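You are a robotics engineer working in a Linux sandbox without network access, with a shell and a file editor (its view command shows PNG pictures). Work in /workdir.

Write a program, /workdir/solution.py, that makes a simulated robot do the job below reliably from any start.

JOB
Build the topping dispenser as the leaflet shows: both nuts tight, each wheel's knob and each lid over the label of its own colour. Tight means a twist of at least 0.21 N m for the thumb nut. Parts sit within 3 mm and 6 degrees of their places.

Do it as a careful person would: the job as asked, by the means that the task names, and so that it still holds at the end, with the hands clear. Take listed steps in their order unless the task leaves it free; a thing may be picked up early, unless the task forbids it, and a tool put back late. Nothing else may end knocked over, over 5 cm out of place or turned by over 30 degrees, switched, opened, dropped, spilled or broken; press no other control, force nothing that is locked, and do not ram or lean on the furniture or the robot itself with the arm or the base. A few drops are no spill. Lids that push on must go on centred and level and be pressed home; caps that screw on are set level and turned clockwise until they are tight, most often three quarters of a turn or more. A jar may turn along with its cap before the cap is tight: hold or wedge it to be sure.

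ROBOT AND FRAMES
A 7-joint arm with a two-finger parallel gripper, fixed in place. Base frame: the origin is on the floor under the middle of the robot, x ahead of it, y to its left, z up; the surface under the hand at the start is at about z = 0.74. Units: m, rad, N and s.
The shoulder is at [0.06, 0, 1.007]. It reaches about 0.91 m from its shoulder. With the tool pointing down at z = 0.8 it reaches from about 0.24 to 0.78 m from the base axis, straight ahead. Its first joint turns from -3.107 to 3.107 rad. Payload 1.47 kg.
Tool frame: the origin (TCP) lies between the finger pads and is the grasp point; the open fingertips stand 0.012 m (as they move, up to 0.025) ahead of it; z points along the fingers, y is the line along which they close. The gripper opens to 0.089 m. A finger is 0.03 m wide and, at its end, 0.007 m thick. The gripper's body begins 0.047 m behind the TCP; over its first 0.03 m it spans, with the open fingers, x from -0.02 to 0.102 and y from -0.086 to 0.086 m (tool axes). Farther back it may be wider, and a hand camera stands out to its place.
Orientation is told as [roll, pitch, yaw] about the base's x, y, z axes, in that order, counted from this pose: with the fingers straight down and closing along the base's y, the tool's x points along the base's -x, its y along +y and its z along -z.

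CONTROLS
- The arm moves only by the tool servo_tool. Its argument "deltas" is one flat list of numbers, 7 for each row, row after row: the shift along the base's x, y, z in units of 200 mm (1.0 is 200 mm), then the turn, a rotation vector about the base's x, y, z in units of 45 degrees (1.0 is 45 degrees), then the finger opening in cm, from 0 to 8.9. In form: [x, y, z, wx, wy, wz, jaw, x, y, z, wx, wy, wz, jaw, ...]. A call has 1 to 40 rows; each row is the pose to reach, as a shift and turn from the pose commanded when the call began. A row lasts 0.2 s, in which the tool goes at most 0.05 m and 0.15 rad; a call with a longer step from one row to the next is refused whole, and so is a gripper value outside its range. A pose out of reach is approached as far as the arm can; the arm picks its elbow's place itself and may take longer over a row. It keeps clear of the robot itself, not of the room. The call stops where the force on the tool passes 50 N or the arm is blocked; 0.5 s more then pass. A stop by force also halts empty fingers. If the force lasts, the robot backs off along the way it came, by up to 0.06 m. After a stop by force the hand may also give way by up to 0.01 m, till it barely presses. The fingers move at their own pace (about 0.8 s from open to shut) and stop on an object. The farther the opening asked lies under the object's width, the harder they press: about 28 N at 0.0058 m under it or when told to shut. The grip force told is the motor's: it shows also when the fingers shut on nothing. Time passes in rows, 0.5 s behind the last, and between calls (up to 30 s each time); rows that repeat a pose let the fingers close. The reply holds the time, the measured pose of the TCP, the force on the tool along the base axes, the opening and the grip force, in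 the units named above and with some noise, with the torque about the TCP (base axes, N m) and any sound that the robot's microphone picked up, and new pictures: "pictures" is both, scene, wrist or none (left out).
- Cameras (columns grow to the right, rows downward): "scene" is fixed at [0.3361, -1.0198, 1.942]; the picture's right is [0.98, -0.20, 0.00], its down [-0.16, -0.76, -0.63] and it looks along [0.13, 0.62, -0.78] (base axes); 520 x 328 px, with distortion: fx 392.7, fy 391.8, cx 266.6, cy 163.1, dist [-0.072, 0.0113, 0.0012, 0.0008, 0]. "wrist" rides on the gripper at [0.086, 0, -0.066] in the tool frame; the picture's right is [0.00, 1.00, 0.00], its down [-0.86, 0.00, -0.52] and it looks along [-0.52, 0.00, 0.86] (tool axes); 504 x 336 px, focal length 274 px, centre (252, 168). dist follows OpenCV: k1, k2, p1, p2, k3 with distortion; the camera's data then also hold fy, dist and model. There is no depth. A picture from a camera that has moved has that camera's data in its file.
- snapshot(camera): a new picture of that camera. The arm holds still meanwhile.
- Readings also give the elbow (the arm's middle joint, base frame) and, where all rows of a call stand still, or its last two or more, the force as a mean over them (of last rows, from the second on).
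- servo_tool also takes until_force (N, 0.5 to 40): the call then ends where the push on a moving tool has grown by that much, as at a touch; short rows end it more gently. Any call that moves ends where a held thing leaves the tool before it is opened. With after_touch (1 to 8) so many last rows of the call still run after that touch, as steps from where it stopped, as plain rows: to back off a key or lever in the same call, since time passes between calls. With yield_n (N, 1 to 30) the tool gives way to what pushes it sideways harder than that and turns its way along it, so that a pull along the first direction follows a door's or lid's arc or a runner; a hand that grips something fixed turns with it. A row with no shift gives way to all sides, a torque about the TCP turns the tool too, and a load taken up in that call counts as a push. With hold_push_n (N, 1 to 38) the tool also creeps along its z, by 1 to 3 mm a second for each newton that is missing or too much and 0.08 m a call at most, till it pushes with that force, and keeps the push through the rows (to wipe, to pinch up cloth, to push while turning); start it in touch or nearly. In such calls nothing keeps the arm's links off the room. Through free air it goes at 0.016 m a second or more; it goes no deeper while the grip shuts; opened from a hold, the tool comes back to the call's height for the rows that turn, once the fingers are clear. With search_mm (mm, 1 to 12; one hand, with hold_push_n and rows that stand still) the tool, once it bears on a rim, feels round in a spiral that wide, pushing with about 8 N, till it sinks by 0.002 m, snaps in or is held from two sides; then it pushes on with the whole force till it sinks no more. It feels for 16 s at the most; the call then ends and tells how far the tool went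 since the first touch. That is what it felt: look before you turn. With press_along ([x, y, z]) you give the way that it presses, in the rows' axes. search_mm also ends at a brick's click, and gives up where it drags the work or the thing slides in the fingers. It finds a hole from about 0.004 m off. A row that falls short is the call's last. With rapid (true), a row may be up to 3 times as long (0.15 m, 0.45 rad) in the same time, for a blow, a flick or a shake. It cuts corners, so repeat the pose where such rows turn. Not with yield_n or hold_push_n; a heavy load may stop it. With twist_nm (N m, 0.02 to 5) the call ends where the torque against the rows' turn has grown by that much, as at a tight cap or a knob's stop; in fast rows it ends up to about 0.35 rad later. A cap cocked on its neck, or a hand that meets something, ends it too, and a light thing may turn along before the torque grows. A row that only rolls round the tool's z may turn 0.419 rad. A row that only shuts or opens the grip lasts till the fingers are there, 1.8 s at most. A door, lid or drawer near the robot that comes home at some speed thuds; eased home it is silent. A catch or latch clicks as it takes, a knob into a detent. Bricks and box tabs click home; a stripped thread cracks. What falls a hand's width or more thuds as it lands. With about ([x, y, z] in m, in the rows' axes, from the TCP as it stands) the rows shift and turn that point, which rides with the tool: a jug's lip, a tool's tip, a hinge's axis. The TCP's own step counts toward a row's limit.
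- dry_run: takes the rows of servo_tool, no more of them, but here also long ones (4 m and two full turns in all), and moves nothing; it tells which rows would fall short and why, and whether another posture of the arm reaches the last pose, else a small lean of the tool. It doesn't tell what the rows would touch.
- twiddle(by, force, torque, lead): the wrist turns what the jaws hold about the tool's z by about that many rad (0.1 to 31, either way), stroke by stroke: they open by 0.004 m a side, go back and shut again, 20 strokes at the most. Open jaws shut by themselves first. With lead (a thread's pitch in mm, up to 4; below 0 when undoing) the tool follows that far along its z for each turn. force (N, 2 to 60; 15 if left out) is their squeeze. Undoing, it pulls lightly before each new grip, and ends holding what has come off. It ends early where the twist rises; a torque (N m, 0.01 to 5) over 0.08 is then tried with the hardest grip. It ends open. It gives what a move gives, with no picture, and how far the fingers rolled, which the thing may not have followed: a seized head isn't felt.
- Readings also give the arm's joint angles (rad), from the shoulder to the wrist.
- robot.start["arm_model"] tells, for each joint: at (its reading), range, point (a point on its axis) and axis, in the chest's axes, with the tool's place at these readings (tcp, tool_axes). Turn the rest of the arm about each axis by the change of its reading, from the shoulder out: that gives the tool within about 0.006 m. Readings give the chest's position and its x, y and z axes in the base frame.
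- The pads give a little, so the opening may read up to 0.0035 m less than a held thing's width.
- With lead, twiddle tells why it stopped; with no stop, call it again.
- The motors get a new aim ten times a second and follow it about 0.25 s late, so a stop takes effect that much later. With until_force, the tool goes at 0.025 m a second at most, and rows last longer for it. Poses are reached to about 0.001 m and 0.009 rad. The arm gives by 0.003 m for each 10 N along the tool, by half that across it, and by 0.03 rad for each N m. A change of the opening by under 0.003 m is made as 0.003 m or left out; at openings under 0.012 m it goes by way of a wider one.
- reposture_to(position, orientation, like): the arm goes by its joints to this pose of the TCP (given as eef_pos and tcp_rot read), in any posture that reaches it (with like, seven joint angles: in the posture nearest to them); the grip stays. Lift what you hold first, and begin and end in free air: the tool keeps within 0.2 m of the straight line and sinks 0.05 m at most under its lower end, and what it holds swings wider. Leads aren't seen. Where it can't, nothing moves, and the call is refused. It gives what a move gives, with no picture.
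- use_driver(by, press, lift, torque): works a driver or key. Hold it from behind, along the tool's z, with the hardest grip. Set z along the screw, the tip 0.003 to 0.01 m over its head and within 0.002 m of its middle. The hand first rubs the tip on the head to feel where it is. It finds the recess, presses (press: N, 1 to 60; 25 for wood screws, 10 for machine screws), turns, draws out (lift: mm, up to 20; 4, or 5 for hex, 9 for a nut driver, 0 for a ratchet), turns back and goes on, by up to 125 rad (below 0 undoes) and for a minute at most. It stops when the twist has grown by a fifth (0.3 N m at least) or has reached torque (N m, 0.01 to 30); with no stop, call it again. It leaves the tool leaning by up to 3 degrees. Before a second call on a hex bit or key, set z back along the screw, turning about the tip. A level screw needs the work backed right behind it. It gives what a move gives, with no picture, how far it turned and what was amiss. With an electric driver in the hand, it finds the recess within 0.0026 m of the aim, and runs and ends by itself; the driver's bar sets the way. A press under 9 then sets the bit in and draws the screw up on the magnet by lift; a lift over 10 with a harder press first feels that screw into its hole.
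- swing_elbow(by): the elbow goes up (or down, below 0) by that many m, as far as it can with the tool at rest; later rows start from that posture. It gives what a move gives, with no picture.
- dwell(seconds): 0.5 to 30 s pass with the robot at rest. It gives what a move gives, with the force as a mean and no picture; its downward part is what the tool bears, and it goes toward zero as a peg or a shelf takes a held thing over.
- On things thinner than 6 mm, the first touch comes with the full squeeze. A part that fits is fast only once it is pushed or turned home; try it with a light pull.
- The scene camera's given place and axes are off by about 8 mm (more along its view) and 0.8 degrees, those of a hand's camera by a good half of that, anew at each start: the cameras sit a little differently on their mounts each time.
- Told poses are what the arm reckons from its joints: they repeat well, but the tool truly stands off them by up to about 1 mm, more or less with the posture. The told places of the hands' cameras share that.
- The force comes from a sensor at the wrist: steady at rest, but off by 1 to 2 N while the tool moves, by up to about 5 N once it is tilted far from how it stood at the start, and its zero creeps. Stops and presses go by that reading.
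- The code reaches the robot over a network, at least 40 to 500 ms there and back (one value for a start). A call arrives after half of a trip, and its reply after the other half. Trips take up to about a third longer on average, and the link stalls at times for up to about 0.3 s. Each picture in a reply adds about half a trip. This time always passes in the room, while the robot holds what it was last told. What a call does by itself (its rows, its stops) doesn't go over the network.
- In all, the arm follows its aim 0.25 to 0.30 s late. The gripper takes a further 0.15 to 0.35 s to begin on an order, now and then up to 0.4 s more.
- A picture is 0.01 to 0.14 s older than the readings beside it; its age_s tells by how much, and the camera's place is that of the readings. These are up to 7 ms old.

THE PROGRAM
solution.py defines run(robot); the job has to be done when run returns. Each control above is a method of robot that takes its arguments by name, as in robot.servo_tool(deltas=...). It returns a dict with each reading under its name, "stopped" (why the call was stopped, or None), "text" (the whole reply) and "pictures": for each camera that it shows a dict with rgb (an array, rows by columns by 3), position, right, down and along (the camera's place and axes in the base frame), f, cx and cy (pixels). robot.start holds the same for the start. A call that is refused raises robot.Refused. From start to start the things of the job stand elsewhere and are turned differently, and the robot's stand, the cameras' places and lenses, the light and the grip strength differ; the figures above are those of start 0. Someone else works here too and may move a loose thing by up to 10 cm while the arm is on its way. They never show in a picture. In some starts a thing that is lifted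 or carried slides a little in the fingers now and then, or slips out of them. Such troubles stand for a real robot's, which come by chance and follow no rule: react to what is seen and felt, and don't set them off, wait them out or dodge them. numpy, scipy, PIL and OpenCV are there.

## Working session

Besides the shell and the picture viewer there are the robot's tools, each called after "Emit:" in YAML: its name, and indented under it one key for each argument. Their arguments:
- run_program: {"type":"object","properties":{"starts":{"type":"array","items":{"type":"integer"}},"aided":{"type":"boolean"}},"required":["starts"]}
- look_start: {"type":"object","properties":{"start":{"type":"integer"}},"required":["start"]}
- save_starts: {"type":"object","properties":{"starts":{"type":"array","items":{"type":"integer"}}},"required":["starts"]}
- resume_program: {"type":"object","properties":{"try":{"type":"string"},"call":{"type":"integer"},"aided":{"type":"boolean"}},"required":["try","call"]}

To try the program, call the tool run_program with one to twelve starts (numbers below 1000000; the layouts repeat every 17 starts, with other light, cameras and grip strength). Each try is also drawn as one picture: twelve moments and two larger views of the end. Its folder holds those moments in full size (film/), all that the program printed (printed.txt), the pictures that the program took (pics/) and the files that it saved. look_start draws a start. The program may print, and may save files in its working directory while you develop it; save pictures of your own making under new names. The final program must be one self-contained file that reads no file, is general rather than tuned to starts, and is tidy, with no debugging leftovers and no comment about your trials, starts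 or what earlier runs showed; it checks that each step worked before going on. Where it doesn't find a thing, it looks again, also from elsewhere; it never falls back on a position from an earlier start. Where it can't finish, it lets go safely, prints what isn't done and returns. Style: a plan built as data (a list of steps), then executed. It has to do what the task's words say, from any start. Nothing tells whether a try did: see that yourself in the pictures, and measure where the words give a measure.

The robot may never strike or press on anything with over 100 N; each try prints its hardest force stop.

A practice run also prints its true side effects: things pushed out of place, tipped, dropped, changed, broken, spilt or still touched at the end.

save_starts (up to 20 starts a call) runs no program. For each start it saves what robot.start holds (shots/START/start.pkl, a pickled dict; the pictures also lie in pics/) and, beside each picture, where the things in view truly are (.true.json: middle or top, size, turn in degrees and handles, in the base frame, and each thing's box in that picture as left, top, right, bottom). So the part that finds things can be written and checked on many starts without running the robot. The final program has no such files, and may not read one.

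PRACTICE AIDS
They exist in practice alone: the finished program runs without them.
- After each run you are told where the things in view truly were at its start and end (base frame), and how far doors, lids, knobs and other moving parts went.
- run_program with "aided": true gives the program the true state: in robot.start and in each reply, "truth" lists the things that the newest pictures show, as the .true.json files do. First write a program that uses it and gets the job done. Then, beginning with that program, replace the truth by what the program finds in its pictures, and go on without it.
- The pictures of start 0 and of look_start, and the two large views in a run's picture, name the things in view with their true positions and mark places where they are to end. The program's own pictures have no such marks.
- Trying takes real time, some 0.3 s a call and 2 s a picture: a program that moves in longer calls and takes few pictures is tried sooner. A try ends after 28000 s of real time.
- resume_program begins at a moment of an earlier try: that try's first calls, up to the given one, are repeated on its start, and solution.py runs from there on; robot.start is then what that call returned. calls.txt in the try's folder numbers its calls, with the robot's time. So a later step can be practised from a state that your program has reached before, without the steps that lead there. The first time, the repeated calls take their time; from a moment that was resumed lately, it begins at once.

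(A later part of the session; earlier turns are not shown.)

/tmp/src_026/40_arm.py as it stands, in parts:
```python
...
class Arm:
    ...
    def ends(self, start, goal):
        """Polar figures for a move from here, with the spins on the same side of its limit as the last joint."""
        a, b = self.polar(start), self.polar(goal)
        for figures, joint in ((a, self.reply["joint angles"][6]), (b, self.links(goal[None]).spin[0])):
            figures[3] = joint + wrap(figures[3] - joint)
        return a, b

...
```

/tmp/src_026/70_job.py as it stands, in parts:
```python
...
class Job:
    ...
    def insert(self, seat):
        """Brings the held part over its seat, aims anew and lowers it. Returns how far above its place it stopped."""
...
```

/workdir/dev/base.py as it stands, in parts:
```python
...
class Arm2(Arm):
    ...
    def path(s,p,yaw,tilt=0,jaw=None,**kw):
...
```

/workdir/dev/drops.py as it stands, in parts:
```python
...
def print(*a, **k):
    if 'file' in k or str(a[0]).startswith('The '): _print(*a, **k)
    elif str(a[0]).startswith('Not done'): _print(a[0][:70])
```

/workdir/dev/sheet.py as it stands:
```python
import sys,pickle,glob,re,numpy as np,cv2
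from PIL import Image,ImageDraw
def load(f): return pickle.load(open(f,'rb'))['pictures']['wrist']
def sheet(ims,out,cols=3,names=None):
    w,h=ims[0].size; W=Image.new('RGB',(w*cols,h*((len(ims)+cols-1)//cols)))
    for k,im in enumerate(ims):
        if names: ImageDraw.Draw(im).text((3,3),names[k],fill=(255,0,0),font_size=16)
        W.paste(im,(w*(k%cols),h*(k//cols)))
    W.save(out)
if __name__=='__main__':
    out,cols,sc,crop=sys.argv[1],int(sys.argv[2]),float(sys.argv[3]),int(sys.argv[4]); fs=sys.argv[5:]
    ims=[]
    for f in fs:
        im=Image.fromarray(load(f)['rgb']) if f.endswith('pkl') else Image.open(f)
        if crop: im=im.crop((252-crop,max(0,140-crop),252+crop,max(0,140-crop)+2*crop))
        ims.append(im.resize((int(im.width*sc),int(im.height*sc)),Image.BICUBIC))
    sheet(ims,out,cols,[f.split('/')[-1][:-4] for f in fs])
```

Emit:
run_program:
  starts: [514,515,516,517,518,520,522,523,525,526,529,530]

```text
start 514: the program ran to its end; ended at 2300 s after 819 calls; force stops 0; side effects: none; picture: runs/027_start514/film.png
truly, at the start (base frame, m): dispenser stand middle [0.448, -0.324, 0.801], turned -93.0 degrees; crumb tray middle [0.397, -0.636, 0.748], turned -95.0 degrees; tray grate middle [0.48, -0.637, 0.749], turned -94.0 degrees; bridge plate middle [0.321, -0.306, 0.756], turned 84.0 degrees; chute middle [0.444, 0.161, 0.77], turned -84.0 degrees; purple paddle wheel middle [0.555, -0.662, 0.757], turned -14.0 degrees; hopper middle [0.59, 0.018, 0.789], turned 157.0 degrees; purple hopper lid middle [0.306, -0.084, 0.752], turned 179.0 degrees; chute middle [0.676, 0.12, 0.77], turned -55.0 degrees; orange paddle wheel middle [0.266, -0.674, 0.757], turned 60.0 degrees; hopper middle [0.59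, -0.185, 0.789], turned 7.0 degrees; orange hopper lid middle [0.477, -0.015, 0.752], turned -101.0 degrees; chute middle [0.57, -0.077, 0.77], turned -1.0 degrees; green paddle wheel middle [0.312, -0.55, 0.757], turned -48.0 degrees; hopper middle [0.584, -0.314, 0.789], turned -131.0 degrees; green hopper lid middle [0.347, 0.035, 0.752], turned -141.0 degrees
truly, at the end (base frame, m): dispenser stand middle [0.448, -0.324, 0.801], turned -93.0 degrees; crumb tray middle [0.455, -0.324, 0.762], turned -93.0 degrees; tray grate middle [0.455, -0.324, 0.767], turned -93.0 degrees; bridge plate middle [0.457, -0.324, 0.844], turned 87.0 degrees; chute middle [0.461, -0.244, 0.856], turned -93.0 degrees; purple paddle wheel middle [0.451, -0.244, 0.872], turned -93.0 degrees; hopper middle [0.461, -0.244, 0.927], turned 86.0 degrees; purple hopper lid middle [0.462, -0.244, 0.981], turned 86.0 degrees; chute middle [0.457, -0.325, 0.856], turned -93.0 degrees; orange paddle wheel middle [0.448, -0.324, 0.872], turned -93.0 degrees; hopper middle [0.458, -0.325, 0.927], turned -93.0 degrees; orange hopper lid middle [0.458, -0.325, 0.981], turned -93.0 degrees; chute middle [0.453, -0.404, 0.856], turned 87.0 degrees; green paddle wheel middle [0.443, -0.404, 0.872], turned -93.0 degrees; hopper middle [0.453, -0.404, 0.927], turned 87.0 degrees; green hopper lid middle [0.453, -0.405, 0.981], turned 87.0 degrees
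mount the right thumb nut: something is in the way where the thumb nut was to be put down
mount the right thumb nut: the part slipped out of the fingers
mount the right thumb nut: there is no way to take the thumb nut
The dispenser is built.

start 515: the program ran to its end; ended at 1290 s after 411 calls; force stops 0; side effects: none; picture: runs/027_start515/film.png
truly, at the start (base frame, m): dispenser stand middle [0.569, 0.089, 0.801], turned -89.0 degrees; crumb tray middle [0.589, -0.253, 0.748], turned -86.0 degrees; tray grate middle [0.772, -0.286, 0.749], turned 173.0 degrees; bridge plate middle [0.407, 0.061, 0.756], turned -82.0 degrees; chute middle [0.345, 0.475, 0.77], turned 47.0 degrees; purple paddle wheel middle [0.483, -0.267, 0.757], turned 111.0 degrees; hopper middle [0.644, 0.533, 0.789], turned -173.0 degrees; purple hopper lid middle [0.37, 0.29, 0.752], turned 142.0 degrees; chute middle [0.385, 0.388, 0.77], turned 11.0 degrees; orange paddle wheel middle [0.482, -0.419, 0.757], turned -167.0 degrees; hopper middle [0.754, 0.348, 0.789], turned 25.0 degrees; orange hopper lid middle [0.553, 0.486, 0.752], turned 34.0 degrees; chute middle [0.695, 0.169, 0.77], turned 163.0 degrees; green paddle wheel middle [0.462, -0.152, 0.757], turned -112.0 degrees; hopper middle [0.636, 0.366, 0.789], turned -112.0 degrees; green hopper lid middle [0.479, 0.326, 0.752], turned 57.0 degrees
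truly, at the end (base frame, m): dispenser stand middle [0.569, 0.089, 0.801], turned -89.0 degrees; crumb tray middle [0.577, 0.089, 0.762], turned -89.0 degrees; tray grate middle [0.578, 0.089, 0.767], turned -89.0 degrees; bridge plate middle [0.577, 0.089, 0.844], turned -89.0 degrees; chute middle [0.579, 0.01, 0.856], turned -89.0 degrees; purple paddle wheel middle [0.568, 0.17, 0.872], turned -89.0 degrees; hopper middle [0.578, 0.09, 0.927], turned -89.0 degrees; purple hopper lid middle [0.577, 0.17, 0.981], turned 91.0 degrees; chute middle [0.576, 0.169, 0.856], turned -89.0 degrees; orange paddle wheel middle [0.569, 0.089, 0.872], turned -89.0 degrees; hopper middle [0.58, 0.01, 0.927], turned 92.0 degrees; orange hopper lid middle [0.578, 0.09, 0.981], turned -89.0 degrees; chute middle [0.578, 0.089, 0.856], turned 91.0 degrees; green paddle wheel middle [0.571, 0.009, 0.872], turned -89.0 degrees; hopper middle [0.576, 0.17, 0.927], turned -89.0 degrees; green hopper lid middle [0.58, 0.01, 0.981], turned 92.0 degrees
mount the right chute: the chute was not between the fingers
The dispenser is built.

start 516: the program ran to its end; ended at 1202 s after 379 calls; force stops 0; side effects: none; picture: runs/027_start516/film.png
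truly, at the start (base frame, m): dispenser stand middle [0.462, 0.014, 0.801], turned -93.0 degrees; crumb tray middle [0.427, -0.294, 0.748], turned 84.0 degrees; tray grate middle [0.541, -0.365, 0.749], turned 103.0 degrees; bridge plate middle [0.313, 0.01, 0.756], turned -105.0 degrees; chute middle [0.414, 0.472, 0.77], turned -13.0 degrees; purple paddle wheel middle [0.292, -0.29, 0.757], turned -77.0 degrees; hopper middle [0.674, 0.414, 0.789], turned -91.0 degrees; purple hopper lid middle [0.593, 0.031, 0.752], turned -11.0 degrees; chute middle [0.425, 0.327, 0.77], turned 92.0 degrees; orange paddle wheel middle [0.331, -0.435, 0.757], turned -172.0 degrees; hopper middle [0.56, 0.333, 0.789], turned -94.0 degrees; orange hopper lid middle [0.501, 0.463, 0.752], turned -79.0 degrees; chute middle [0.384, 0.248, 0.77], turned -80.0 degrees; green paddle wheel middle [0.34, -0.216, 0.757], turned -103.0 degrees; hopper middle [0.532, 0.235, 0.789], turned -102.0 degrees; green hopper lid middle [0.687, 0.3, 0.752], turned -89.0 degrees
truly, at the end (base frame, m): dispenser stand middle [0.462, 0.014, 0.801], turned -93.0 degrees; crumb tray middle [0.47, 0.013, 0.762], turned 87.0 degrees; tray grate middle [0.469, 0.014, 0.767], turned 87.0 degrees; bridge plate middle [0.471, 0.013, 0.844], turned -93.0 degrees; chute middle [0.476, 0.093, 0.856], turned -93.0 degrees; purple paddle wheel middle [0.467, 0.093, 0.872], turned -93.0 degrees; hopper middle [0.467, -0.067, 0.927], turned -94.0 degrees; purple hopper lid middle [0.477, 0.093, 0.981], turned -94.0 degrees; chute middle [0.466, -0.067, 0.856], turned 86.0 degrees; orange paddle wheel middle [0.462, 0.014, 0.872], turned -93.0 degrees; hopper middle [0.472, 0.014, 0.927], turned -94.0 degrees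; orange hopper lid middle [0.472, 0.013, 0.981], turned -94.0 degrees; chute middle [0.471, 0.013, 0.856], turned -94.0 degrees; green paddle wheel middle [0.457, -0.067, 0.872], turned -94.0 degrees; hopper middle [0.476, 0.093, 0.927], turned -94.0 degrees; green hopper lid middle [0.467, -0.066, 0.981], turned -94.0 degrees
The dispenser is built.

start 517: the program ran to its end; ended at 1200 s after 408 calls; force stops 0; side effects: none; picture: runs/027_start517/film.png
truly, at the start (base frame, m): dispenser stand middle [0.574, 0.067, 0.801], turned -98.0 degrees; crumb tray middle [0.569, -0.305, 0.748], turned -90.0 degrees; tray grate middle [0.762, -0.288, 0.749], turned -11.0 degrees; bridge plate middle [0.425, 0.077, 0.756], turned -92.0 degrees; chute middle [0.498, 0.455, 0.77], turned 75.0 degrees; purple paddle wheel middle [0.434, -0.289, 0.757], turned -95.0 degrees; hopper middle [0.701, 0.404, 0.789], turned -174.0 degrees; purple hopper lid middle [0.761, 0.276, 0.752], turned 141.0 degrees; chute middle [0.448, 0.383, 0.77], turned -100.0 degrees; orange paddle wheel middle [0.451, -0.437, 0.757], turned 148.0 degrees; hopper middle [0.583, 0.417, 0.789], turned 97.0 degrees; orange hopper lid middle [0.812, 0.384, 0.752], turned -90.0 degrees; chute middle [0.464, 0.285, 0.77], turned -91.0 degrees; green paddle wheel middle [0.479, -0.19, 0.757], turned 164.0 degrees; hopper middle [0.553, 0.299, 0.789], turned -87.0 degrees; green hopper lid middle [0.757, 0.107, 0.752], turned -16.0 degrees
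truly, at the end (base frame, m): dispenser stand middle [0.572, 0.067, 0.801], turned -97.0 degrees; crumb tray middle [0.58, 0.066, 0.762], turned -97.0 degrees; tray grate middle [0.58, 0.065, 0.767], turned 83.0 degrees; bridge plate middle [0.58, 0.067, 0.844], turned -97.0 degrees; chute middle [0.581, 0.068, 0.856], turned -97.0 degrees; purple paddle wheel middle [0.583, 0.148, 0.872], turned -97.0 degrees; hopper middle [0.572, -0.013, 0.927], turned 83.0 degrees; purple hopper lid middle [0.591, 0.147, 0.981], turned -97.0 degrees; chute middle [0.591, 0.147, 0.856], turned -97.0 degrees; orange paddle wheel middle [0.572, 0.069, 0.872], turned -97.0 degrees; hopper middle [0.591, 0.147, 0.927], turned 83.0 degrees; orange hopper lid middle [0.581, 0.068, 0.981], turned -97.0 degrees; chute middle [0.571, -0.013, 0.856], turned 83.0 degrees; green paddle wheel middle [0.562, -0.011, 0.872], turned -97.0 degrees; hopper middle [0.581, 0.068, 0.927], turned -97.0 degrees; green hopper lid middle [0.572, -0.013, 0.981], turned -97.0 degrees
The dispenser is built.

start 518: the program ran to its end; ended at 1334 s after 408 calls; force stops 0; side effects: none; picture: runs/027_start518/film.png
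truly, at the start (base frame, m): dispenser stand middle [0.484, 0.022, 0.801], turned -90.0 degrees; crumb tray middle [0.555, -0.42, 0.748], turned 90.0 degrees; tray grate middle [0.727, -0.332, 0.749], turned -35.0 degrees; bridge plate middle [0.352, 0.024, 0.756], turned -86.0 degrees; chute middle [0.66, 0.405, 0.77], turned -66.0 degrees; purple paddle wheel middle [0.401, -0.341, 0.757], turned -96.0 degrees; hopper middle [0.564, 0.496, 0.789], turned 105.0 degrees; purple hopper lid middle [0.521, 0.272, 0.752], turned -40.0 degrees; chute middle [0.423, 0.247, 0.77], turned 150.0 degrees; orange paddle wheel middle [0.394, -0.487, 0.757], turned 84.0 degrees; hopper middle [0.559, 0.401, 0.789], turned 75.0 degrees; orange hopper lid middle [0.434, 0.366, 0.752], turned 7.0 degrees; chute middle [0.334, 0.271, 0.77], turned 3.0 degrees; green paddle wheel middle [0.404, -0.233, 0.757], turned 82.0 degrees; hopper middle [0.648, 0.259, 0.789], turned -91.0 degrees; green hopper lid middle [0.363, 0.479, 0.752], turned 107.0 degrees
truly, at the end (base frame, m): dispenser stand middle [0.484, 0.022, 0.801], turned -90.0 degrees; crumb tray middle [0.492, 0.022, 0.762], turned 90.0 degrees; tray grate middle [0.492, 0.022, 0.767], turned 90.0 degrees; bridge plate middle [0.492, 0.022, 0.844], turned -90.0 degrees; chute middle [0.492, -0.058, 0.856], turned -90.0 degrees; purple paddle wheel middle [0.483, 0.103, 0.872], turned -90.0 degrees; hopper middle [0.492, -0.057, 0.927], turned 90.0 degrees; purple hopper lid middle [0.493, 0.103, 0.981], turned -90.0 degrees; chute middle [0.493, 0.103, 0.856], turned 90.0 degrees; orange paddle wheel middle [0.483, 0.023, 0.872], turned -90.0 degrees; hopper middle [0.493, 0.103, 0.927], turned 90.0 degrees;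 orange hopper lid middle [0.493, 0.024, 0.981], turned -90.0 degrees; chute middle [0.492, 0.023, 0.856], turned -90.0 degrees; green paddle wheel middle [0.483, -0.057, 0.872], turned -90.0 degrees; hopper middle [0.493, 0.023, 0.927], turned -90.0 degrees; green hopper lid middle [0.493, -0.058, 0.981], turned 90.0 degrees
mount the left thumb nut: the thumb nut was not between the fingers
The dispenser is built.

start 520: the program ran to its end; ended at 1807 s after 556 calls; force stops 0; side effects: none; picture: runs/027_start520/film.png
truly, at the start (base frame, m): dispenser stand middle [0.501, -0.221, 0.801], turned -132.0 degrees; crumb tray middle [0.326, -0.501, 0.748], turned -126.0 degrees; tray grate middle [0.407, -0.558, 0.749], turned 53.0 degrees; bridge plate middle [0.358, -0.154, 0.755], turned -146.0 degrees; chute middle [0.881, -0.02, 0.77], turned 0.0 degrees; purple paddle wheel middle [0.252, -0.41, 0.757], turned -157.0 degrees; hopper middle [0.81, 0.067, 0.789], turned -88.0 degrees; purple hopper lid middle [0.661, -0.279, 0.752], turned 68.0 degrees; chute middle [0.508, 0.061, 0.77], turned -8.0 degrees; orange paddle wheel middle [0.174, -0.341, 0.757], turned 127.0 degrees; hopper middle [0.83, -0.167, 0.789], turned 14.0 degrees; orange hopper lid middle [0.699, 0.184, 0.752], turned 163.0 degrees; chute middle [0.584, 0.004, 0.77], turned -117.0 degrees; green paddle wheel middle [0.542, -0.421, 0.757], turned 45.0 degrees; hopper middle [0.753, -0.059, 0.789], turned 6.0 degrees; green hopper lid middle [0.628, 0.115, 0.752], turned -117.0 degrees
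truly, at the end (base frame, m): dispenser stand middle [0.501, -0.221, 0.801], turned -132.0 degrees; crumb tray middle [0.506, -0.226, 0.762], turned -132.0 degrees; tray grate middle [0.506, -0.226, 0.767], turned 48.0 degrees; bridge plate middle [0.506, -0.227, 0.844], turned -132.0 degrees; chute middle [0.453, -0.286, 0.856], turned -132.0 degrees; purple paddle wheel middle [0.554, -0.161, 0.872], turned -132.0 degrees; hopper middle [0.507, -0.227, 0.927], turned -133.0 degrees; purple hopper lid middle [0.562, -0.167, 0.981], turned -132.0 degrees; chute middle [0.561, -0.168, 0.856], turned 48.0 degrees; orange paddle wheel middle [0.5, -0.221, 0.872], turned -132.0 degrees; hopper middle [0.453, -0.286, 0.927], turned 48.0 degrees; orange hopper lid middle [0.508, -0.227, 0.981], turned 47.0 degrees; chute middle [0.507, -0.227, 0.856], turned -132.0 degrees; green paddle wheel middle [0.446, -0.28, 0.872], turned -132.0 degrees; hopper middle [0.561, -0.167, 0.927], turned 48.0 degrees; green hopper lid middle [0.454, -0.286, 0.981], turned -132.0 degrees
mount the left chute: the chute is not where it was
mount the left lid: something is in the way where the lid was to be put down
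The dispenser is built.

start 522: the program ran to its end; ended at 1597 s after 489 calls; force stops 0; side effects: none; picture: runs/027_start522/film.png
truly, at the start (base frame, m): dispenser stand middle [0.388, 0.289, 0.801], turned -80.0 degrees; crumb tray middle [0.454, -0.025, 0.748], turned -90.0 degrees; tray grate middle [0.648, 0.036, 0.749], turned 97.0 degrees; bridge plate middle [0.256, 0.323, 0.756], turned -78.0 degrees; chute middle [0.237, 0.604, 0.77], turned 2.0 degrees; purple paddle wheel middle [0.343, -0.041, 0.757], turned -84.0 degrees; hopper middle [0.404, 0.737, 0.789], turned 105.0 degrees; purple hopper lid middle [0.329, 0.507, 0.752], turned -78.0 degrees; chute middle [0.172, 0.525, 0.77], turned -90.0 degrees; orange paddle wheel middle [0.355, -0.19, 0.757], turned 158.0 degrees; hopper middle [0.449, 0.648, 0.789], turned -78.0 degrees; orange hopper lid middle [0.192, 0.692, 0.752], turned -107.0 degrees; chute middle [0.579, 0.397, 0.77], turned -54.0 degrees; green paddle wheel middle [0.293, 0.025, 0.757], turned -108.0 degrees; hopper middle [0.452, 0.552, 0.789], turned -73.0 degrees; green hopper lid middle [0.334, 0.627, 0.752], turned -91.0 degrees
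truly, at the end (base frame, m): dispenser stand middle [0.388, 0.288, 0.801], turned -80.0 degrees; crumb tray middle [0.396, 0.289, 0.762], turned -80.0 degrees; tray grate middle [0.396, 0.29, 0.767], turned -81.0 degrees; bridge plate middle [0.396, 0.289, 0.844], turned -80.0 degrees; chute middle [0.396, 0.289, 0.856], turned -80.0 degrees; purple paddle wheel middle [0.374, 0.367, 0.872], turned -80.0 degrees; hopper middle [0.41, 0.211, 0.927], turned -80.0 degrees; purple hopper lid middle [0.383, 0.369, 0.981], turned -80.0 degrees; chute middle [0.409, 0.21, 0.856], turned -80.0 degrees; orange paddle wheel middle [0.388, 0.288, 0.872], turned -80.0 degrees; hopper middle [0.397, 0.289, 0.927], turned -80.0 degrees; orange hopper lid middle [0.397, 0.29, 0.981], turned -80.0 degrees; chute middle [0.383, 0.368, 0.856], turned -80.0 degrees; green paddle wheel middle [0.402, 0.209, 0.872], turned -80.0 degrees; hopper middle [0.383, 0.368, 0.927], turned -80.0 degrees; green hopper lid middle [0.41, 0.211, 0.981], turned -80.0 degrees
mount the grate: the grate could not be reached: the hand met something
mount the left chute: the chute has slid too far in the fingers
The dispenser is built.

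start 523: the program ran to its end; ended at 1379 s after 424 calls; force stops 0; side effects: none; picture: runs/027_start523/film.png
truly, at the start (base frame, m): dispenser stand middle [0.343, -0.383, 0.801], turned -143.0 degrees; crumb tray middle [0.024, -0.592, 0.748], turned -142.0 degrees; tray grate middle [0.117, -0.632, 0.749], turned -146.0 degrees; bridge plate middle [0.249, -0.28, 0.756], turned -143.0 degrees; chute middle [0.759, -0.431, 0.77], turned -49.0 degrees; purple paddle wheel middle [0.042, -0.483, 0.757], turned 123.0 degrees; hopper middle [0.579, -0.027, 0.789], turned -131.0 degrees; purple hopper lid middle [0.379, -0.55, 0.752], turned 72.0 degrees; chute middle [0.5, -0.097, 0.77], turned 153.0 degrees; orange paddle wheel middle [-0.118, -0.559, 0.757], turned 157.0 degrees; hopper middle [0.645, -0.356, 0.789], turned 23.0 degrees; orange hopper lid middle [0.662, -0.158, 0.752], turned -51.0 degrees; chute middle [0.421, -0.14, 0.77], turned -135.0 degrees; green paddle wheel middle [0.027, -0.394, 0.757], turned 45.0 degrees; hopper middle [0.69, -0.258, 0.789], turned 128.0 degrees; green hopper lid middle [0.544, -0.24, 0.752], turned -9.0 degrees
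truly, at the end (base frame, m): dispenser stand middle [0.343, -0.383, 0.801], turned -143.0 degrees; crumb tray middle [0.348, -0.39, 0.762], turned -143.0 degrees; tray grate middle [0.348, -0.39, 0.767], turned -143.0 degrees; bridge plate middle [0.348, -0.39, 0.844], turned -143.0 degrees; purple paddle wheel middle [0.406, -0.334, 0.872], turned -143.0 degrees; hopper middle [0.348, -0.39, 0.927], turned -143.0 degrees; purple hopper lid middle [0.412, -0.342, 0.981], turned 37.0 degrees; chute middle [0.348, -0.39, 0.856], turned -143.0 degrees; orange paddle wheel middle [0.344, -0.384, 0.872], turned -143.0 degrees; hopper middle [0.285, -0.439, 0.927], turned 37.0 degrees; orange hopper lid middle [0.349, -0.39, 0.981], turned -143.0 degrees; chute middle [0.411, -0.342, 0.856], turned -143.0 degrees; green paddle wheel middle [0.28, -0.431, 0.872], turned -143.0 degrees; hopper middle [0.411, -0.342, 0.927], turned 37.0 degrees; green hopper lid middle [0.285, -0.439, 0.981], turned 37.0 degrees; thumb nut middle [0.23, -0.479, 0.856], turned 100.0 degrees
mount the grate: the grate was not between the fingers
The dispenser is built.

start 525: the program ran to its end; ended at 1182 s after 387 calls; force stops 0; side effects: none; picture: runs/027_start525/film.png
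truly, at the start (base frame, m): dispenser stand middle [0.476, 0.024, 0.801], turned -100.0 degrees; crumb tray middle [0.382, -0.278, 0.748], turned -103.0 degrees; tray grate middle [0.474, -0.321, 0.749], turned -92.0 degrees; bridge plate middle [0.348, 0.078, 0.756], turned -102.0 degrees; chute middle [0.439, 0.509, 0.77], turned 48.0 degrees; purple paddle wheel middle [0.303, -0.199, 0.757], turned -25.0 degrees; hopper middle [0.711, 0.413, 0.789], turned 14.0 degrees; purple hopper lid middle [0.625, 0.314, 0.752], turned -38.0 degrees; chute middle [0.582, 0.226, 0.77], turned 3.0 degrees; orange paddle wheel middle [0.311, -0.462, 0.757], turned -58.0 degrees; hopper middle [0.714, 0.208, 0.789], turned -159.0 degrees; orange hopper lid middle [0.601, 0.446, 0.752], turned 172.0 degrees; chute middle [0.36, 0.306, 0.77], turned 49.0 degrees; green paddle wheel middle [0.258, -0.324, 0.757], turned 84.0 degrees; hopper middle [0.66, 0.014, 0.789], turned -22.0 degrees; green hopper lid middle [0.476, 0.336, 0.752], turned -163.0 degrees
truly, at the end (base frame, m): dispenser stand middle [0.476, 0.024, 0.801], turned -100.0 degrees; crumb tray middle [0.484, 0.022, 0.762], turned -100.0 degrees; tray grate middle [0.484, 0.022, 0.767], turned -100.0 degrees; bridge plate middle [0.484, 0.022, 0.844], turned -100.0 degrees; chute middle [0.485, 0.022, 0.856], turned 80.0 degrees; purple paddle wheel middle [0.49, 0.102, 0.872], turned -100.0 degrees; hopper middle [0.47, -0.057, 0.927], turned 82.0 degrees; purple hopper lid middle [0.5, 0.101, 0.981], turned -100.0 degrees; chute middle [0.47, -0.057, 0.856], turned -99.0 degrees; orange paddle wheel middle [0.477, 0.024, 0.872], turned -100.0 degrees; hopper middle [0.499, 0.101, 0.927], turned -100.0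 degrees; orange hopper lid middle [0.485, 0.022, 0.981], turned 80.0 degrees; chute middle [0.499, 0.101, 0.856], turned 80.0 degrees; green paddle wheel middle [0.461, -0.056, 0.872], turned -99.0 degrees; hopper middle [0.485, 0.022, 0.927], turned 80.0 degrees; green hopper lid middle [0.47, -0.057, 0.981], turned 82.0 degrees
The dispenser is built.

start 526: the program ran to its end; ended at 1840 s after 565 calls; force stops 0; side effects: none; picture: runs/027_start526/film.png
truly, at the start (base frame, m): dispenser stand middle [0.588, 0.048, 0.801], turned -96.0 degrees; crumb tray middle [0.604, -0.324, 0.748], turned -70.0 degrees; tray grate middle [0.737, -0.311, 0.749], turned -79.0 degrees; bridge plate middle [0.425, 0.008, 0.756], turned -83.0 degrees; chute middle [0.431, 0.489, 0.77], turned -150.0 degrees; purple paddle wheel middle [0.428, -0.272, 0.757], turned -50.0 degrees; hopper middle [0.632, 0.426, 0.789], turned -89.0 degrees; purple hopper lid middle [0.591, 0.297, 0.752], turned -84.0 degrees; chute middle [0.417, 0.376, 0.77], turned 147.0 degrees; orange paddle wheel middle [0.463, -0.355, 0.757], turned -88.0 degrees; hopper middle [0.691, 0.33, 0.789], turned 44.0 degrees; orange hopper lid middle [0.526, 0.491, 0.752], turned 146.0 degrees; chute middle [0.418, 0.282, 0.77], turned -100.0 degrees; green paddle wheel middle [0.446, -0.459, 0.757], turned 154.0 degrees; hopper middle [0.856, 0.333, 0.789], turned 113.0 degrees; green hopper lid middle [0.515, 0.387, 0.752], turned -88.0 degrees
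truly, at the end (base frame, m): dispenser stand middle [0.588, 0.049, 0.801], turned -96.0 degrees; crumb tray middle [0.596, 0.048, 0.762], turned -96.0 degrees; tray grate middle [0.596, 0.047, 0.767], turned 84.0 degrees; bridge plate middle [0.597, 0.048, 0.844], turned -97.0 degrees; chute middle [0.588, -0.031, 0.856], turned 83.0 degrees; purple paddle wheel middle [0.596, 0.129, 0.872], turned -96.0 degrees; hopper middle [0.588, -0.031, 0.927], turned -97.0 degrees; purple hopper lid middle [0.607, 0.128, 0.981], turned -96.0 degrees; chute middle [0.606, 0.128, 0.856], turned 84.0 degrees; orange paddle wheel middle [0.588, 0.049, 0.872], turned -96.0 degrees; hopper middle [0.597, 0.049, 0.927], turned 84.0 degrees; orange hopper lid middle [0.598, 0.049, 0.981], turned 84.0 degrees; chute middle [0.597, 0.049, 0.856], turned -96.0 degrees; green paddle wheel middle [0.579, -0.03, 0.872], turned -97.0 degrees; hopper middle [0.606, 0.128, 0.927], turned 84.0 degrees; green hopper lid middle [0.589, -0.03, 0.981], turned -97.0 degrees
mount the bridge plate: the part slipped out of the fingers
mount the left thumb nut: the part slipped out of the fingers
The dispenser is built.

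start 529: the program ran to its end; ended at 1330 s after 410 calls; force stops 0; side effects: none; picture: runs/027_start529/film.png
truly, at the start (base frame, m): dispenser stand middle [0.592, -0.021, 0.801], turned -78.0 degrees; crumb tray middle [0.621, -0.402, 0.748], turned -78.0 degrees; tray grate middle [0.748, -0.346, 0.749], turned 110.0 degrees; bridge plate middle [0.442, -0.083, 0.756], turned -84.0 degrees; chute middle [0.501, 0.201, 0.77], turned -55.0 degrees; purple paddle wheel middle [0.514, -0.382, 0.757], turned -58.0 degrees; hopper middle [0.733, 0.317, 0.789], turned 175.0 degrees; purple hopper lid middle [0.421, 0.15, 0.752], turned 1.0 degrees; chute middle [0.621, 0.374, 0.77], turned -168.0 degrees; orange paddle wheel middle [0.491, -0.486, 0.757], turned 29.0 degrees; hopper middle [0.379, 0.291, 0.789], turned 5.0 degrees; orange hopper lid middle [0.706, 0.42, 0.752], turned -10.0 degrees; chute middle [0.702, 0.159, 0.77], turned -167.0 degrees; green paddle wheel middle [0.5, -0.298, 0.757], turned -92.0 degrees; hopper middle [0.605, 0.231, 0.789], turned -150.0 degrees; green hopper lid middle [0.464, 0.387, 0.752], turned -79.0 degrees
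truly, at the end (base frame, m): dispenser stand middle [0.592, -0.021, 0.801], turned -77.0 degrees; crumb tray middle [0.6, -0.019, 0.762], turned -77.0 degrees; tray grate middle [0.6, -0.019, 0.767], turned -78.0 degrees; bridge plate middle [0.6, -0.019, 0.844], turned -77.0 degrees; chute middle [0.617, -0.097, 0.856], turned -77.0 degrees; purple paddle wheel middle [0.574, 0.057, 0.872], turned -78.0 degrees; hopper middle [0.617, -0.097, 0.927], turned 102.0 degrees; purple hopper lid middle [0.584, 0.059, 0.981], turned 102.0 degrees; chute middle [0.583, 0.059, 0.856], turned 102.0 degrees; orange paddle wheel middle [0.591, -0.022, 0.872], turned -77.0 degrees; hopper middle [0.601, -0.019, 0.927], turned -77.0 degrees; orange hopper lid middle [0.601, -0.018, 0.981], turned -77.0 degrees; chute middle [0.601, -0.019, 0.856], turned 103.0 degrees; green paddle wheel middle [0.608, -0.1, 0.872], turned -77.0 degrees; hopper middle [0.583, 0.06, 0.927], turned -78.0 degrees; green hopper lid middle [0.618, -0.097, 0.981], turned -78.0 degrees
mount the left lid: the lid was not between the fingers
The dispenser is built.

start 530: the program ran to its end; ended at 1457 s after 463 calls; force stops 0; side effects: none; picture: runs/027_start530/film.png
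truly, at the start (base frame, m): dispenser stand middle [0.571, 0.013, 0.801], turned -93.0 degrees; crumb tray middle [0.512, -0.297, 0.748], turned -91.0 degrees; tray grate middle [0.608, -0.338, 0.749], turned -92.0 degrees; bridge plate middle [0.425, 0.089, 0.756], turned -96.0 degrees; chute middle [0.427, 0.413, 0.77], turned -119.0 degrees; purple paddle wheel middle [0.411, -0.251, 0.757], turned 49.0 degrees; hopper middle [0.725, 0.191, 0.789], turned -166.0 degrees; purple hopper lid middle [0.536, 0.253, 0.752], turned 178.0 degrees; chute middle [0.554, 0.341, 0.77], turned -102.0 degrees; orange paddle wheel middle [0.404, -0.493, 0.757], turned 111.0 degrees; hopper middle [0.703, 0.34, 0.789], turned 135.0 degrees; orange hopper lid middle [0.561, 0.429, 0.752], turned 69.0 degrees; chute middle [0.437, 0.311, 0.77], turned 152.0 degrees; green paddle wheel middle [0.725, -0.344, 0.757], turned 82.0 degrees; hopper middle [0.72, -0.081, 0.789], turned -54.0 degrees; green hopper lid middle [0.836, 0.319, 0.752], turned -147.0 degrees
truly, at the end (base frame, m): dispenser stand middle [0.569, 0.013, 0.801], turned -93.0 degrees; crumb tray middle [0.577, 0.012, 0.762], turned -93.0 degrees; tray grate middle [0.577, 0.012, 0.767], turned -93.0 degrees; bridge plate middle [0.577, 0.012, 0.844], turned -93.0 degrees; chute middle [0.573, -0.068, 0.856], turned 87.0 degrees; purple paddle wheel middle [0.573, 0.092, 0.872], turned -93.0 degrees; hopper middle [0.581, 0.092, 0.927], turned -94.0 degrees; purple hopper lid middle [0.582, 0.093, 0.981], turned 86.0 degrees; chute middle [0.577, 0.012, 0.856], turned -93.0 degrees; orange paddle wheel middle [0.568, 0.013, 0.872], turned -93.0 degrees; hopper middle [0.573, -0.068, 0.927], turned 87.0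 degrees; orange hopper lid middle [0.578, 0.012, 0.981], turned 87.0 degrees; chute middle [0.581, 0.092, 0.856], turned 87.0 degrees; green paddle wheel middle [0.564, -0.068, 0.872], turned -93.0 degrees; hopper middle [0.577, 0.012, 0.927], turned -93.0 degrees; green hopper lid middle [0.574, -0.068, 0.981], turned -93.0 degrees
mount the grate: the part slipped out of the fingers
mount the right chute: the chute is not where it was
The dispenser is built.
```

```bash
cd /workdir && cp solution.py /tmp/final_027.py; ls runs/027_start514 runs/027_start514/film; for s in runs/027_*; do echo $s $(grep -c twiddle $s/calls.txt); done | tr '\n' ' '; grep twiddle runs/027_start514/calls.txt | cut -c1-200; python -c "
from PIL import Image
print(Image.open('runs/027_start514/film.png').size)"
```

```text
runs/027_start514:
calls.txt
film
film.png
pics
printed.txt
solution.py

runs/027_start514/film:
00_0s.png
01_39s.png
02_90s.png
03_174s.png
04_287s.png
05_507s.png
06_778s.png
07_1065s.png
08_1321s.png
09_1546s.png
10_1973s.png
11_2300s.png
runs/027_start514 6 runs/027_start515 6 runs/027_start516 7 runs/027_start517 6 runs/027_start518 7 runs/027_start520 6 runs/027_start522 6 runs/027_start523 6 runs/027_start525 6 runs/027_start526 6 runs/027_start529 6 runs/027_start530 6 133 407.5 s twiddle
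135 471.3 s twiddle
137 506.8 s twiddle
588 1676.0 s twiddle
590 1739.8 s twiddle
592 1776.8 s twiddle
(1280, 1000)
```

View /workdir/runs/027_start514/film.png

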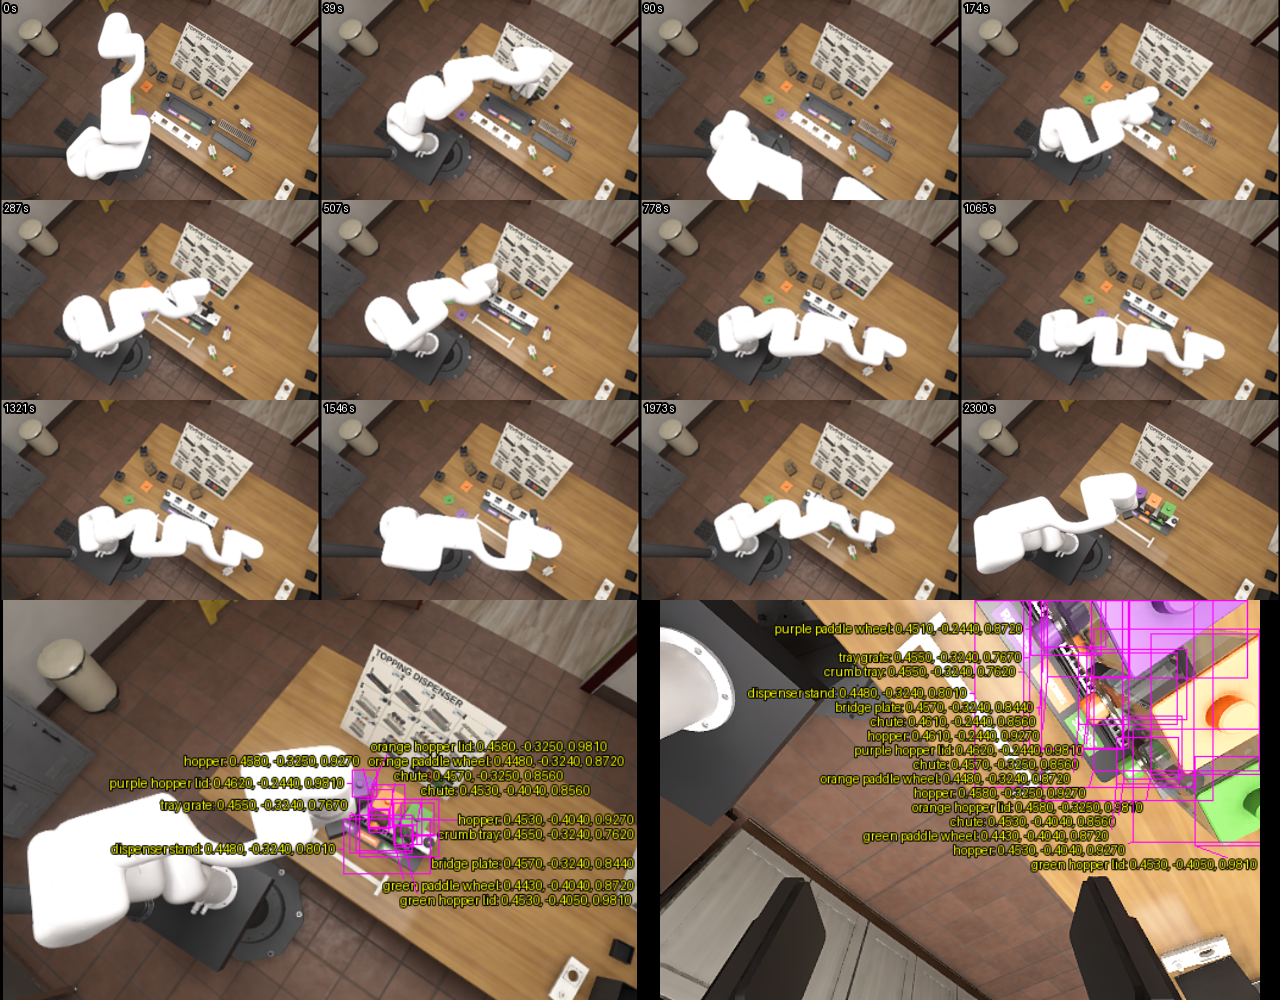

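```bash
cd /workdir && cat > dev/ends.py <<'E'
import sys,glob; sys.path.insert(0,'/workdir/dev')
from sheet import *
ims=[];names=[]
for d in sorted(glob.glob(f'runs/{sys.argv[1]}_*')):
    P=sorted(glob.glob(d+'/pics/*wrist.png'),key=lambda f:int(f.split('/')[-1].split('_')[0]))
    ims.append(Image.open(P[-3]).resize((378,252))); names.append(d[-3:])
sheet(ims,'v/ends.png',4,names)
E
python dev/ends.py 027; python - <<'E'
import sys,glob,json; sys.path.insert(0,'/workdir/dev')
from sheet import *
ims=[];names=[]
for f in sorted(glob.glob('runs/027_start514/pics/*wrist.png')):
    n=int(f.split('/')[-1][:3]); j=json.load(open(f[:-3]+'json'))
    if 141<n<588 and j['position'][2]<0.925: ims.append(Image.open(f).crop((132,40,372,300)).resize((180,195))); names.append(str(n))
print(len(ims)); sheet(ims,'v/nut.png',8,names)
E
```

```text
19
```

View /workdir/v/ends.png

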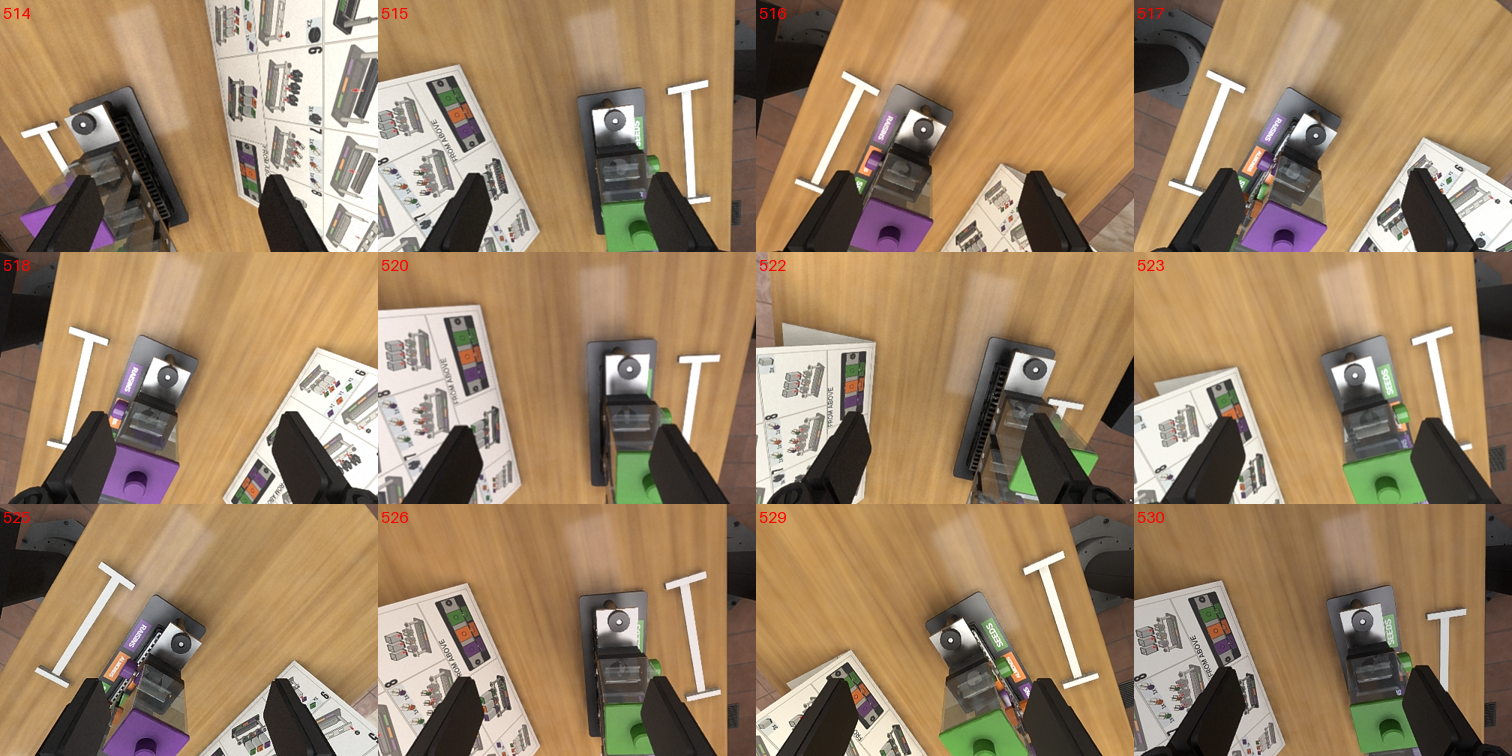

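View /workdir/v/nut.png

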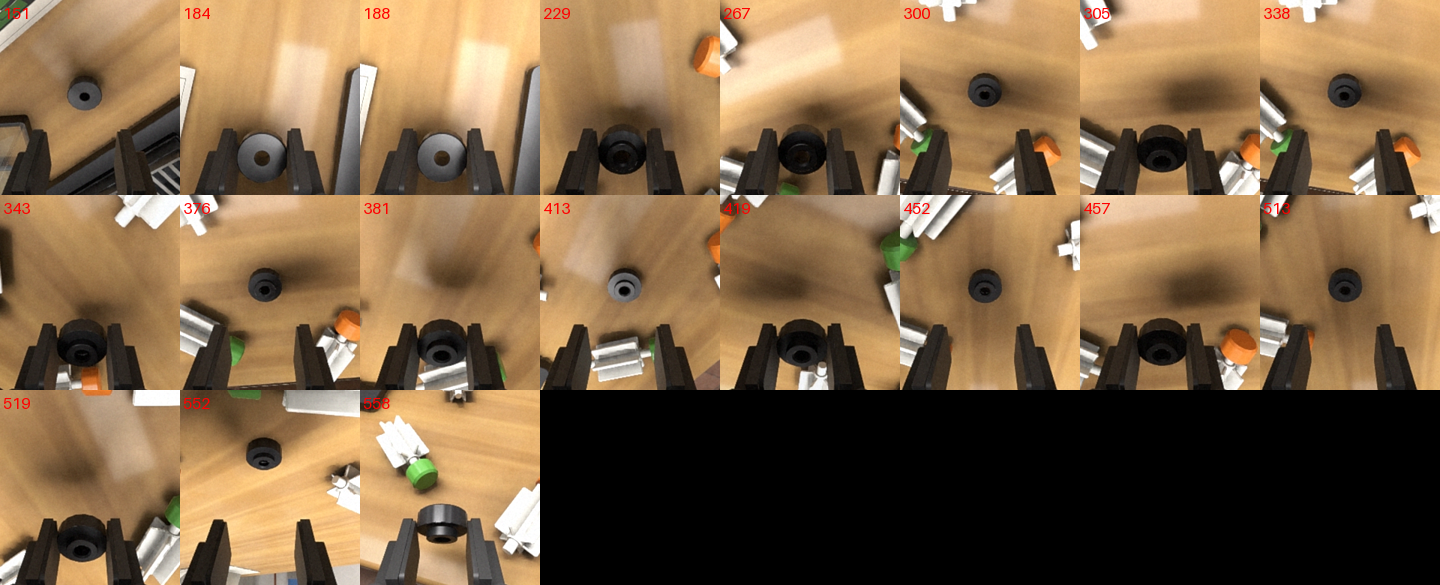

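```bash
cd /workdir && cat dev/t_fall.py; python - <<'E'
import json,numpy as np
for n in (151,184,188,229,267,300,305,338,343,376,381,413,419,452,457,513,519,552,558):
    j=json.load(open(f'runs/027_start514/pics/{n}_wrist.json')); a,d=np.array(j['along']),np.array(j['down']); z=.86*a-.52*d; x=-.52*a-.86*d
    print(n,(np.array(j['position'])-.086*x+.066*z).round(3),round(np.degrees(np.arccos(-z[2]/np.linalg.norm(z)))),end=' | ')
E
grep "MOUNT thumb" runs/023_start310/note.txt
```

```text
import sys; sys.path.insert(0,'/workdir/dev')
from t_sim import *
CASES=[(NUT,180,0),(NUT,90,0),(CHUTE,90,0),(CHUTE,90,90),(CHUTE,64,0),(CHUTE,180,0),(HOPPER,90,0),(HOPPER,90,90),(HOPPER,180,0),(LID,180,0),(LID,145,0),(LID,145,90),(WHEEL,90,0)]
runs=list({int(d.split("start")[1])%17:d.split("/")[-1] for d in sorted(glob.glob("/workdir/runs/01[457]_*"))}.values())
def case(seed):
    rng=np.random.default_rng(seed); k,by,an=CASES[seed%len(CASES)]; j=Sim(runs[rng.integers(len(runs))]); sc=j.scene; seats=j.planner.seats
    seat=[s for s in seats if s.kind is k][-1]
    for s in seats[:seats.index(seat)]:
        t=[t for t in sc.loose() if s.takes(t)][0]; t.pose=s.pose(sc.stand); t.mounted=True; sc.filled[s]=t
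    t=[t for t in sc.loose() if seat.takes(t)][0]; p0=t.middle
    while True:
        p=p0+(seat.pose(sc.stand)[:3,3]-p0)*rng.random()+rng.normal(0,.09,3)
        t.pose=flat(*p[:2],sc.table,rng.random()*7)@k.lying(attitudes((by,),(an,))[1]); c=sc.chart.cells(p)
        if t.gap(sc.without(t))>.002 and (sc.area[c[1],c[0]] or carry(inverse(sc.stand.pose),p)[1]>-.15): break
    j.straighten_up(); return j,t,seat,by
if __name__=='__main__':
  for seed in range(*map(int,sys.argv[1:])):
    j,t,seat,by=case(seed); t0=time.time(); where=carry(inverse(j.scene.stand.pose),t.middle)[:2].round(2); r=length((t.middle-j.arm.shoulder)[:2]); rel=wrap(heading(t.pose[:,2])-heading(t.middle-j.arm.shoulder))/DEG
    try: j.set_in(seat); res='ok'
    except Trouble as e: res='FAIL '+str(e)
    print(seed,t.kind.name,by,where,f'r{r:.2f} top{rel:.0f}',res,f'{time.time()-t0:.0f}s',' | '.join(j.out).replace(t.kind.name+' ',''),flush=True)
151 [ 0.57  -0.418  0.837] 0 | 184 [ 0.566 -0.425  0.815] 28 | 188 [ 0.567 -0.425  0.819] 28 | 229 [ 0.37  -0.653  0.817] 15 | 267 [ 0.34  -0.618  0.817] 15 | 300 [ 0.347 -0.621  0.838] 1 | 305 [ 0.347 -0.621  0.814] 1 | 338 [ 0.348 -0.621  0.838] 0 | 343 [ 0.348 -0.621  0.814] 0 | 376 [ 0.348 -0.621  0.838] 0 | 381 [ 0.348 -0.622  0.813] 0 | 413 [ 0.348 -0.622  0.838] 0 | 419 [ 0.348 -0.622  0.814] 1 | 452 [ 0.347 -0.621  0.837] 0 | 457 [ 0.348 -0.641  0.814] 0 | 513 [ 0.348 -0.641  0.837] 0 | 519 [ 0.348 -0.621  0.815] 0 | 552 [ 0.332 -0.605  0.84 ] 28 | 558 [ 0.201 -0.609  0.805] 62 | [113] MOUNT thumb nut -148 t 278.2
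[134] MOUNT thumb nut 148 t 476.2
```

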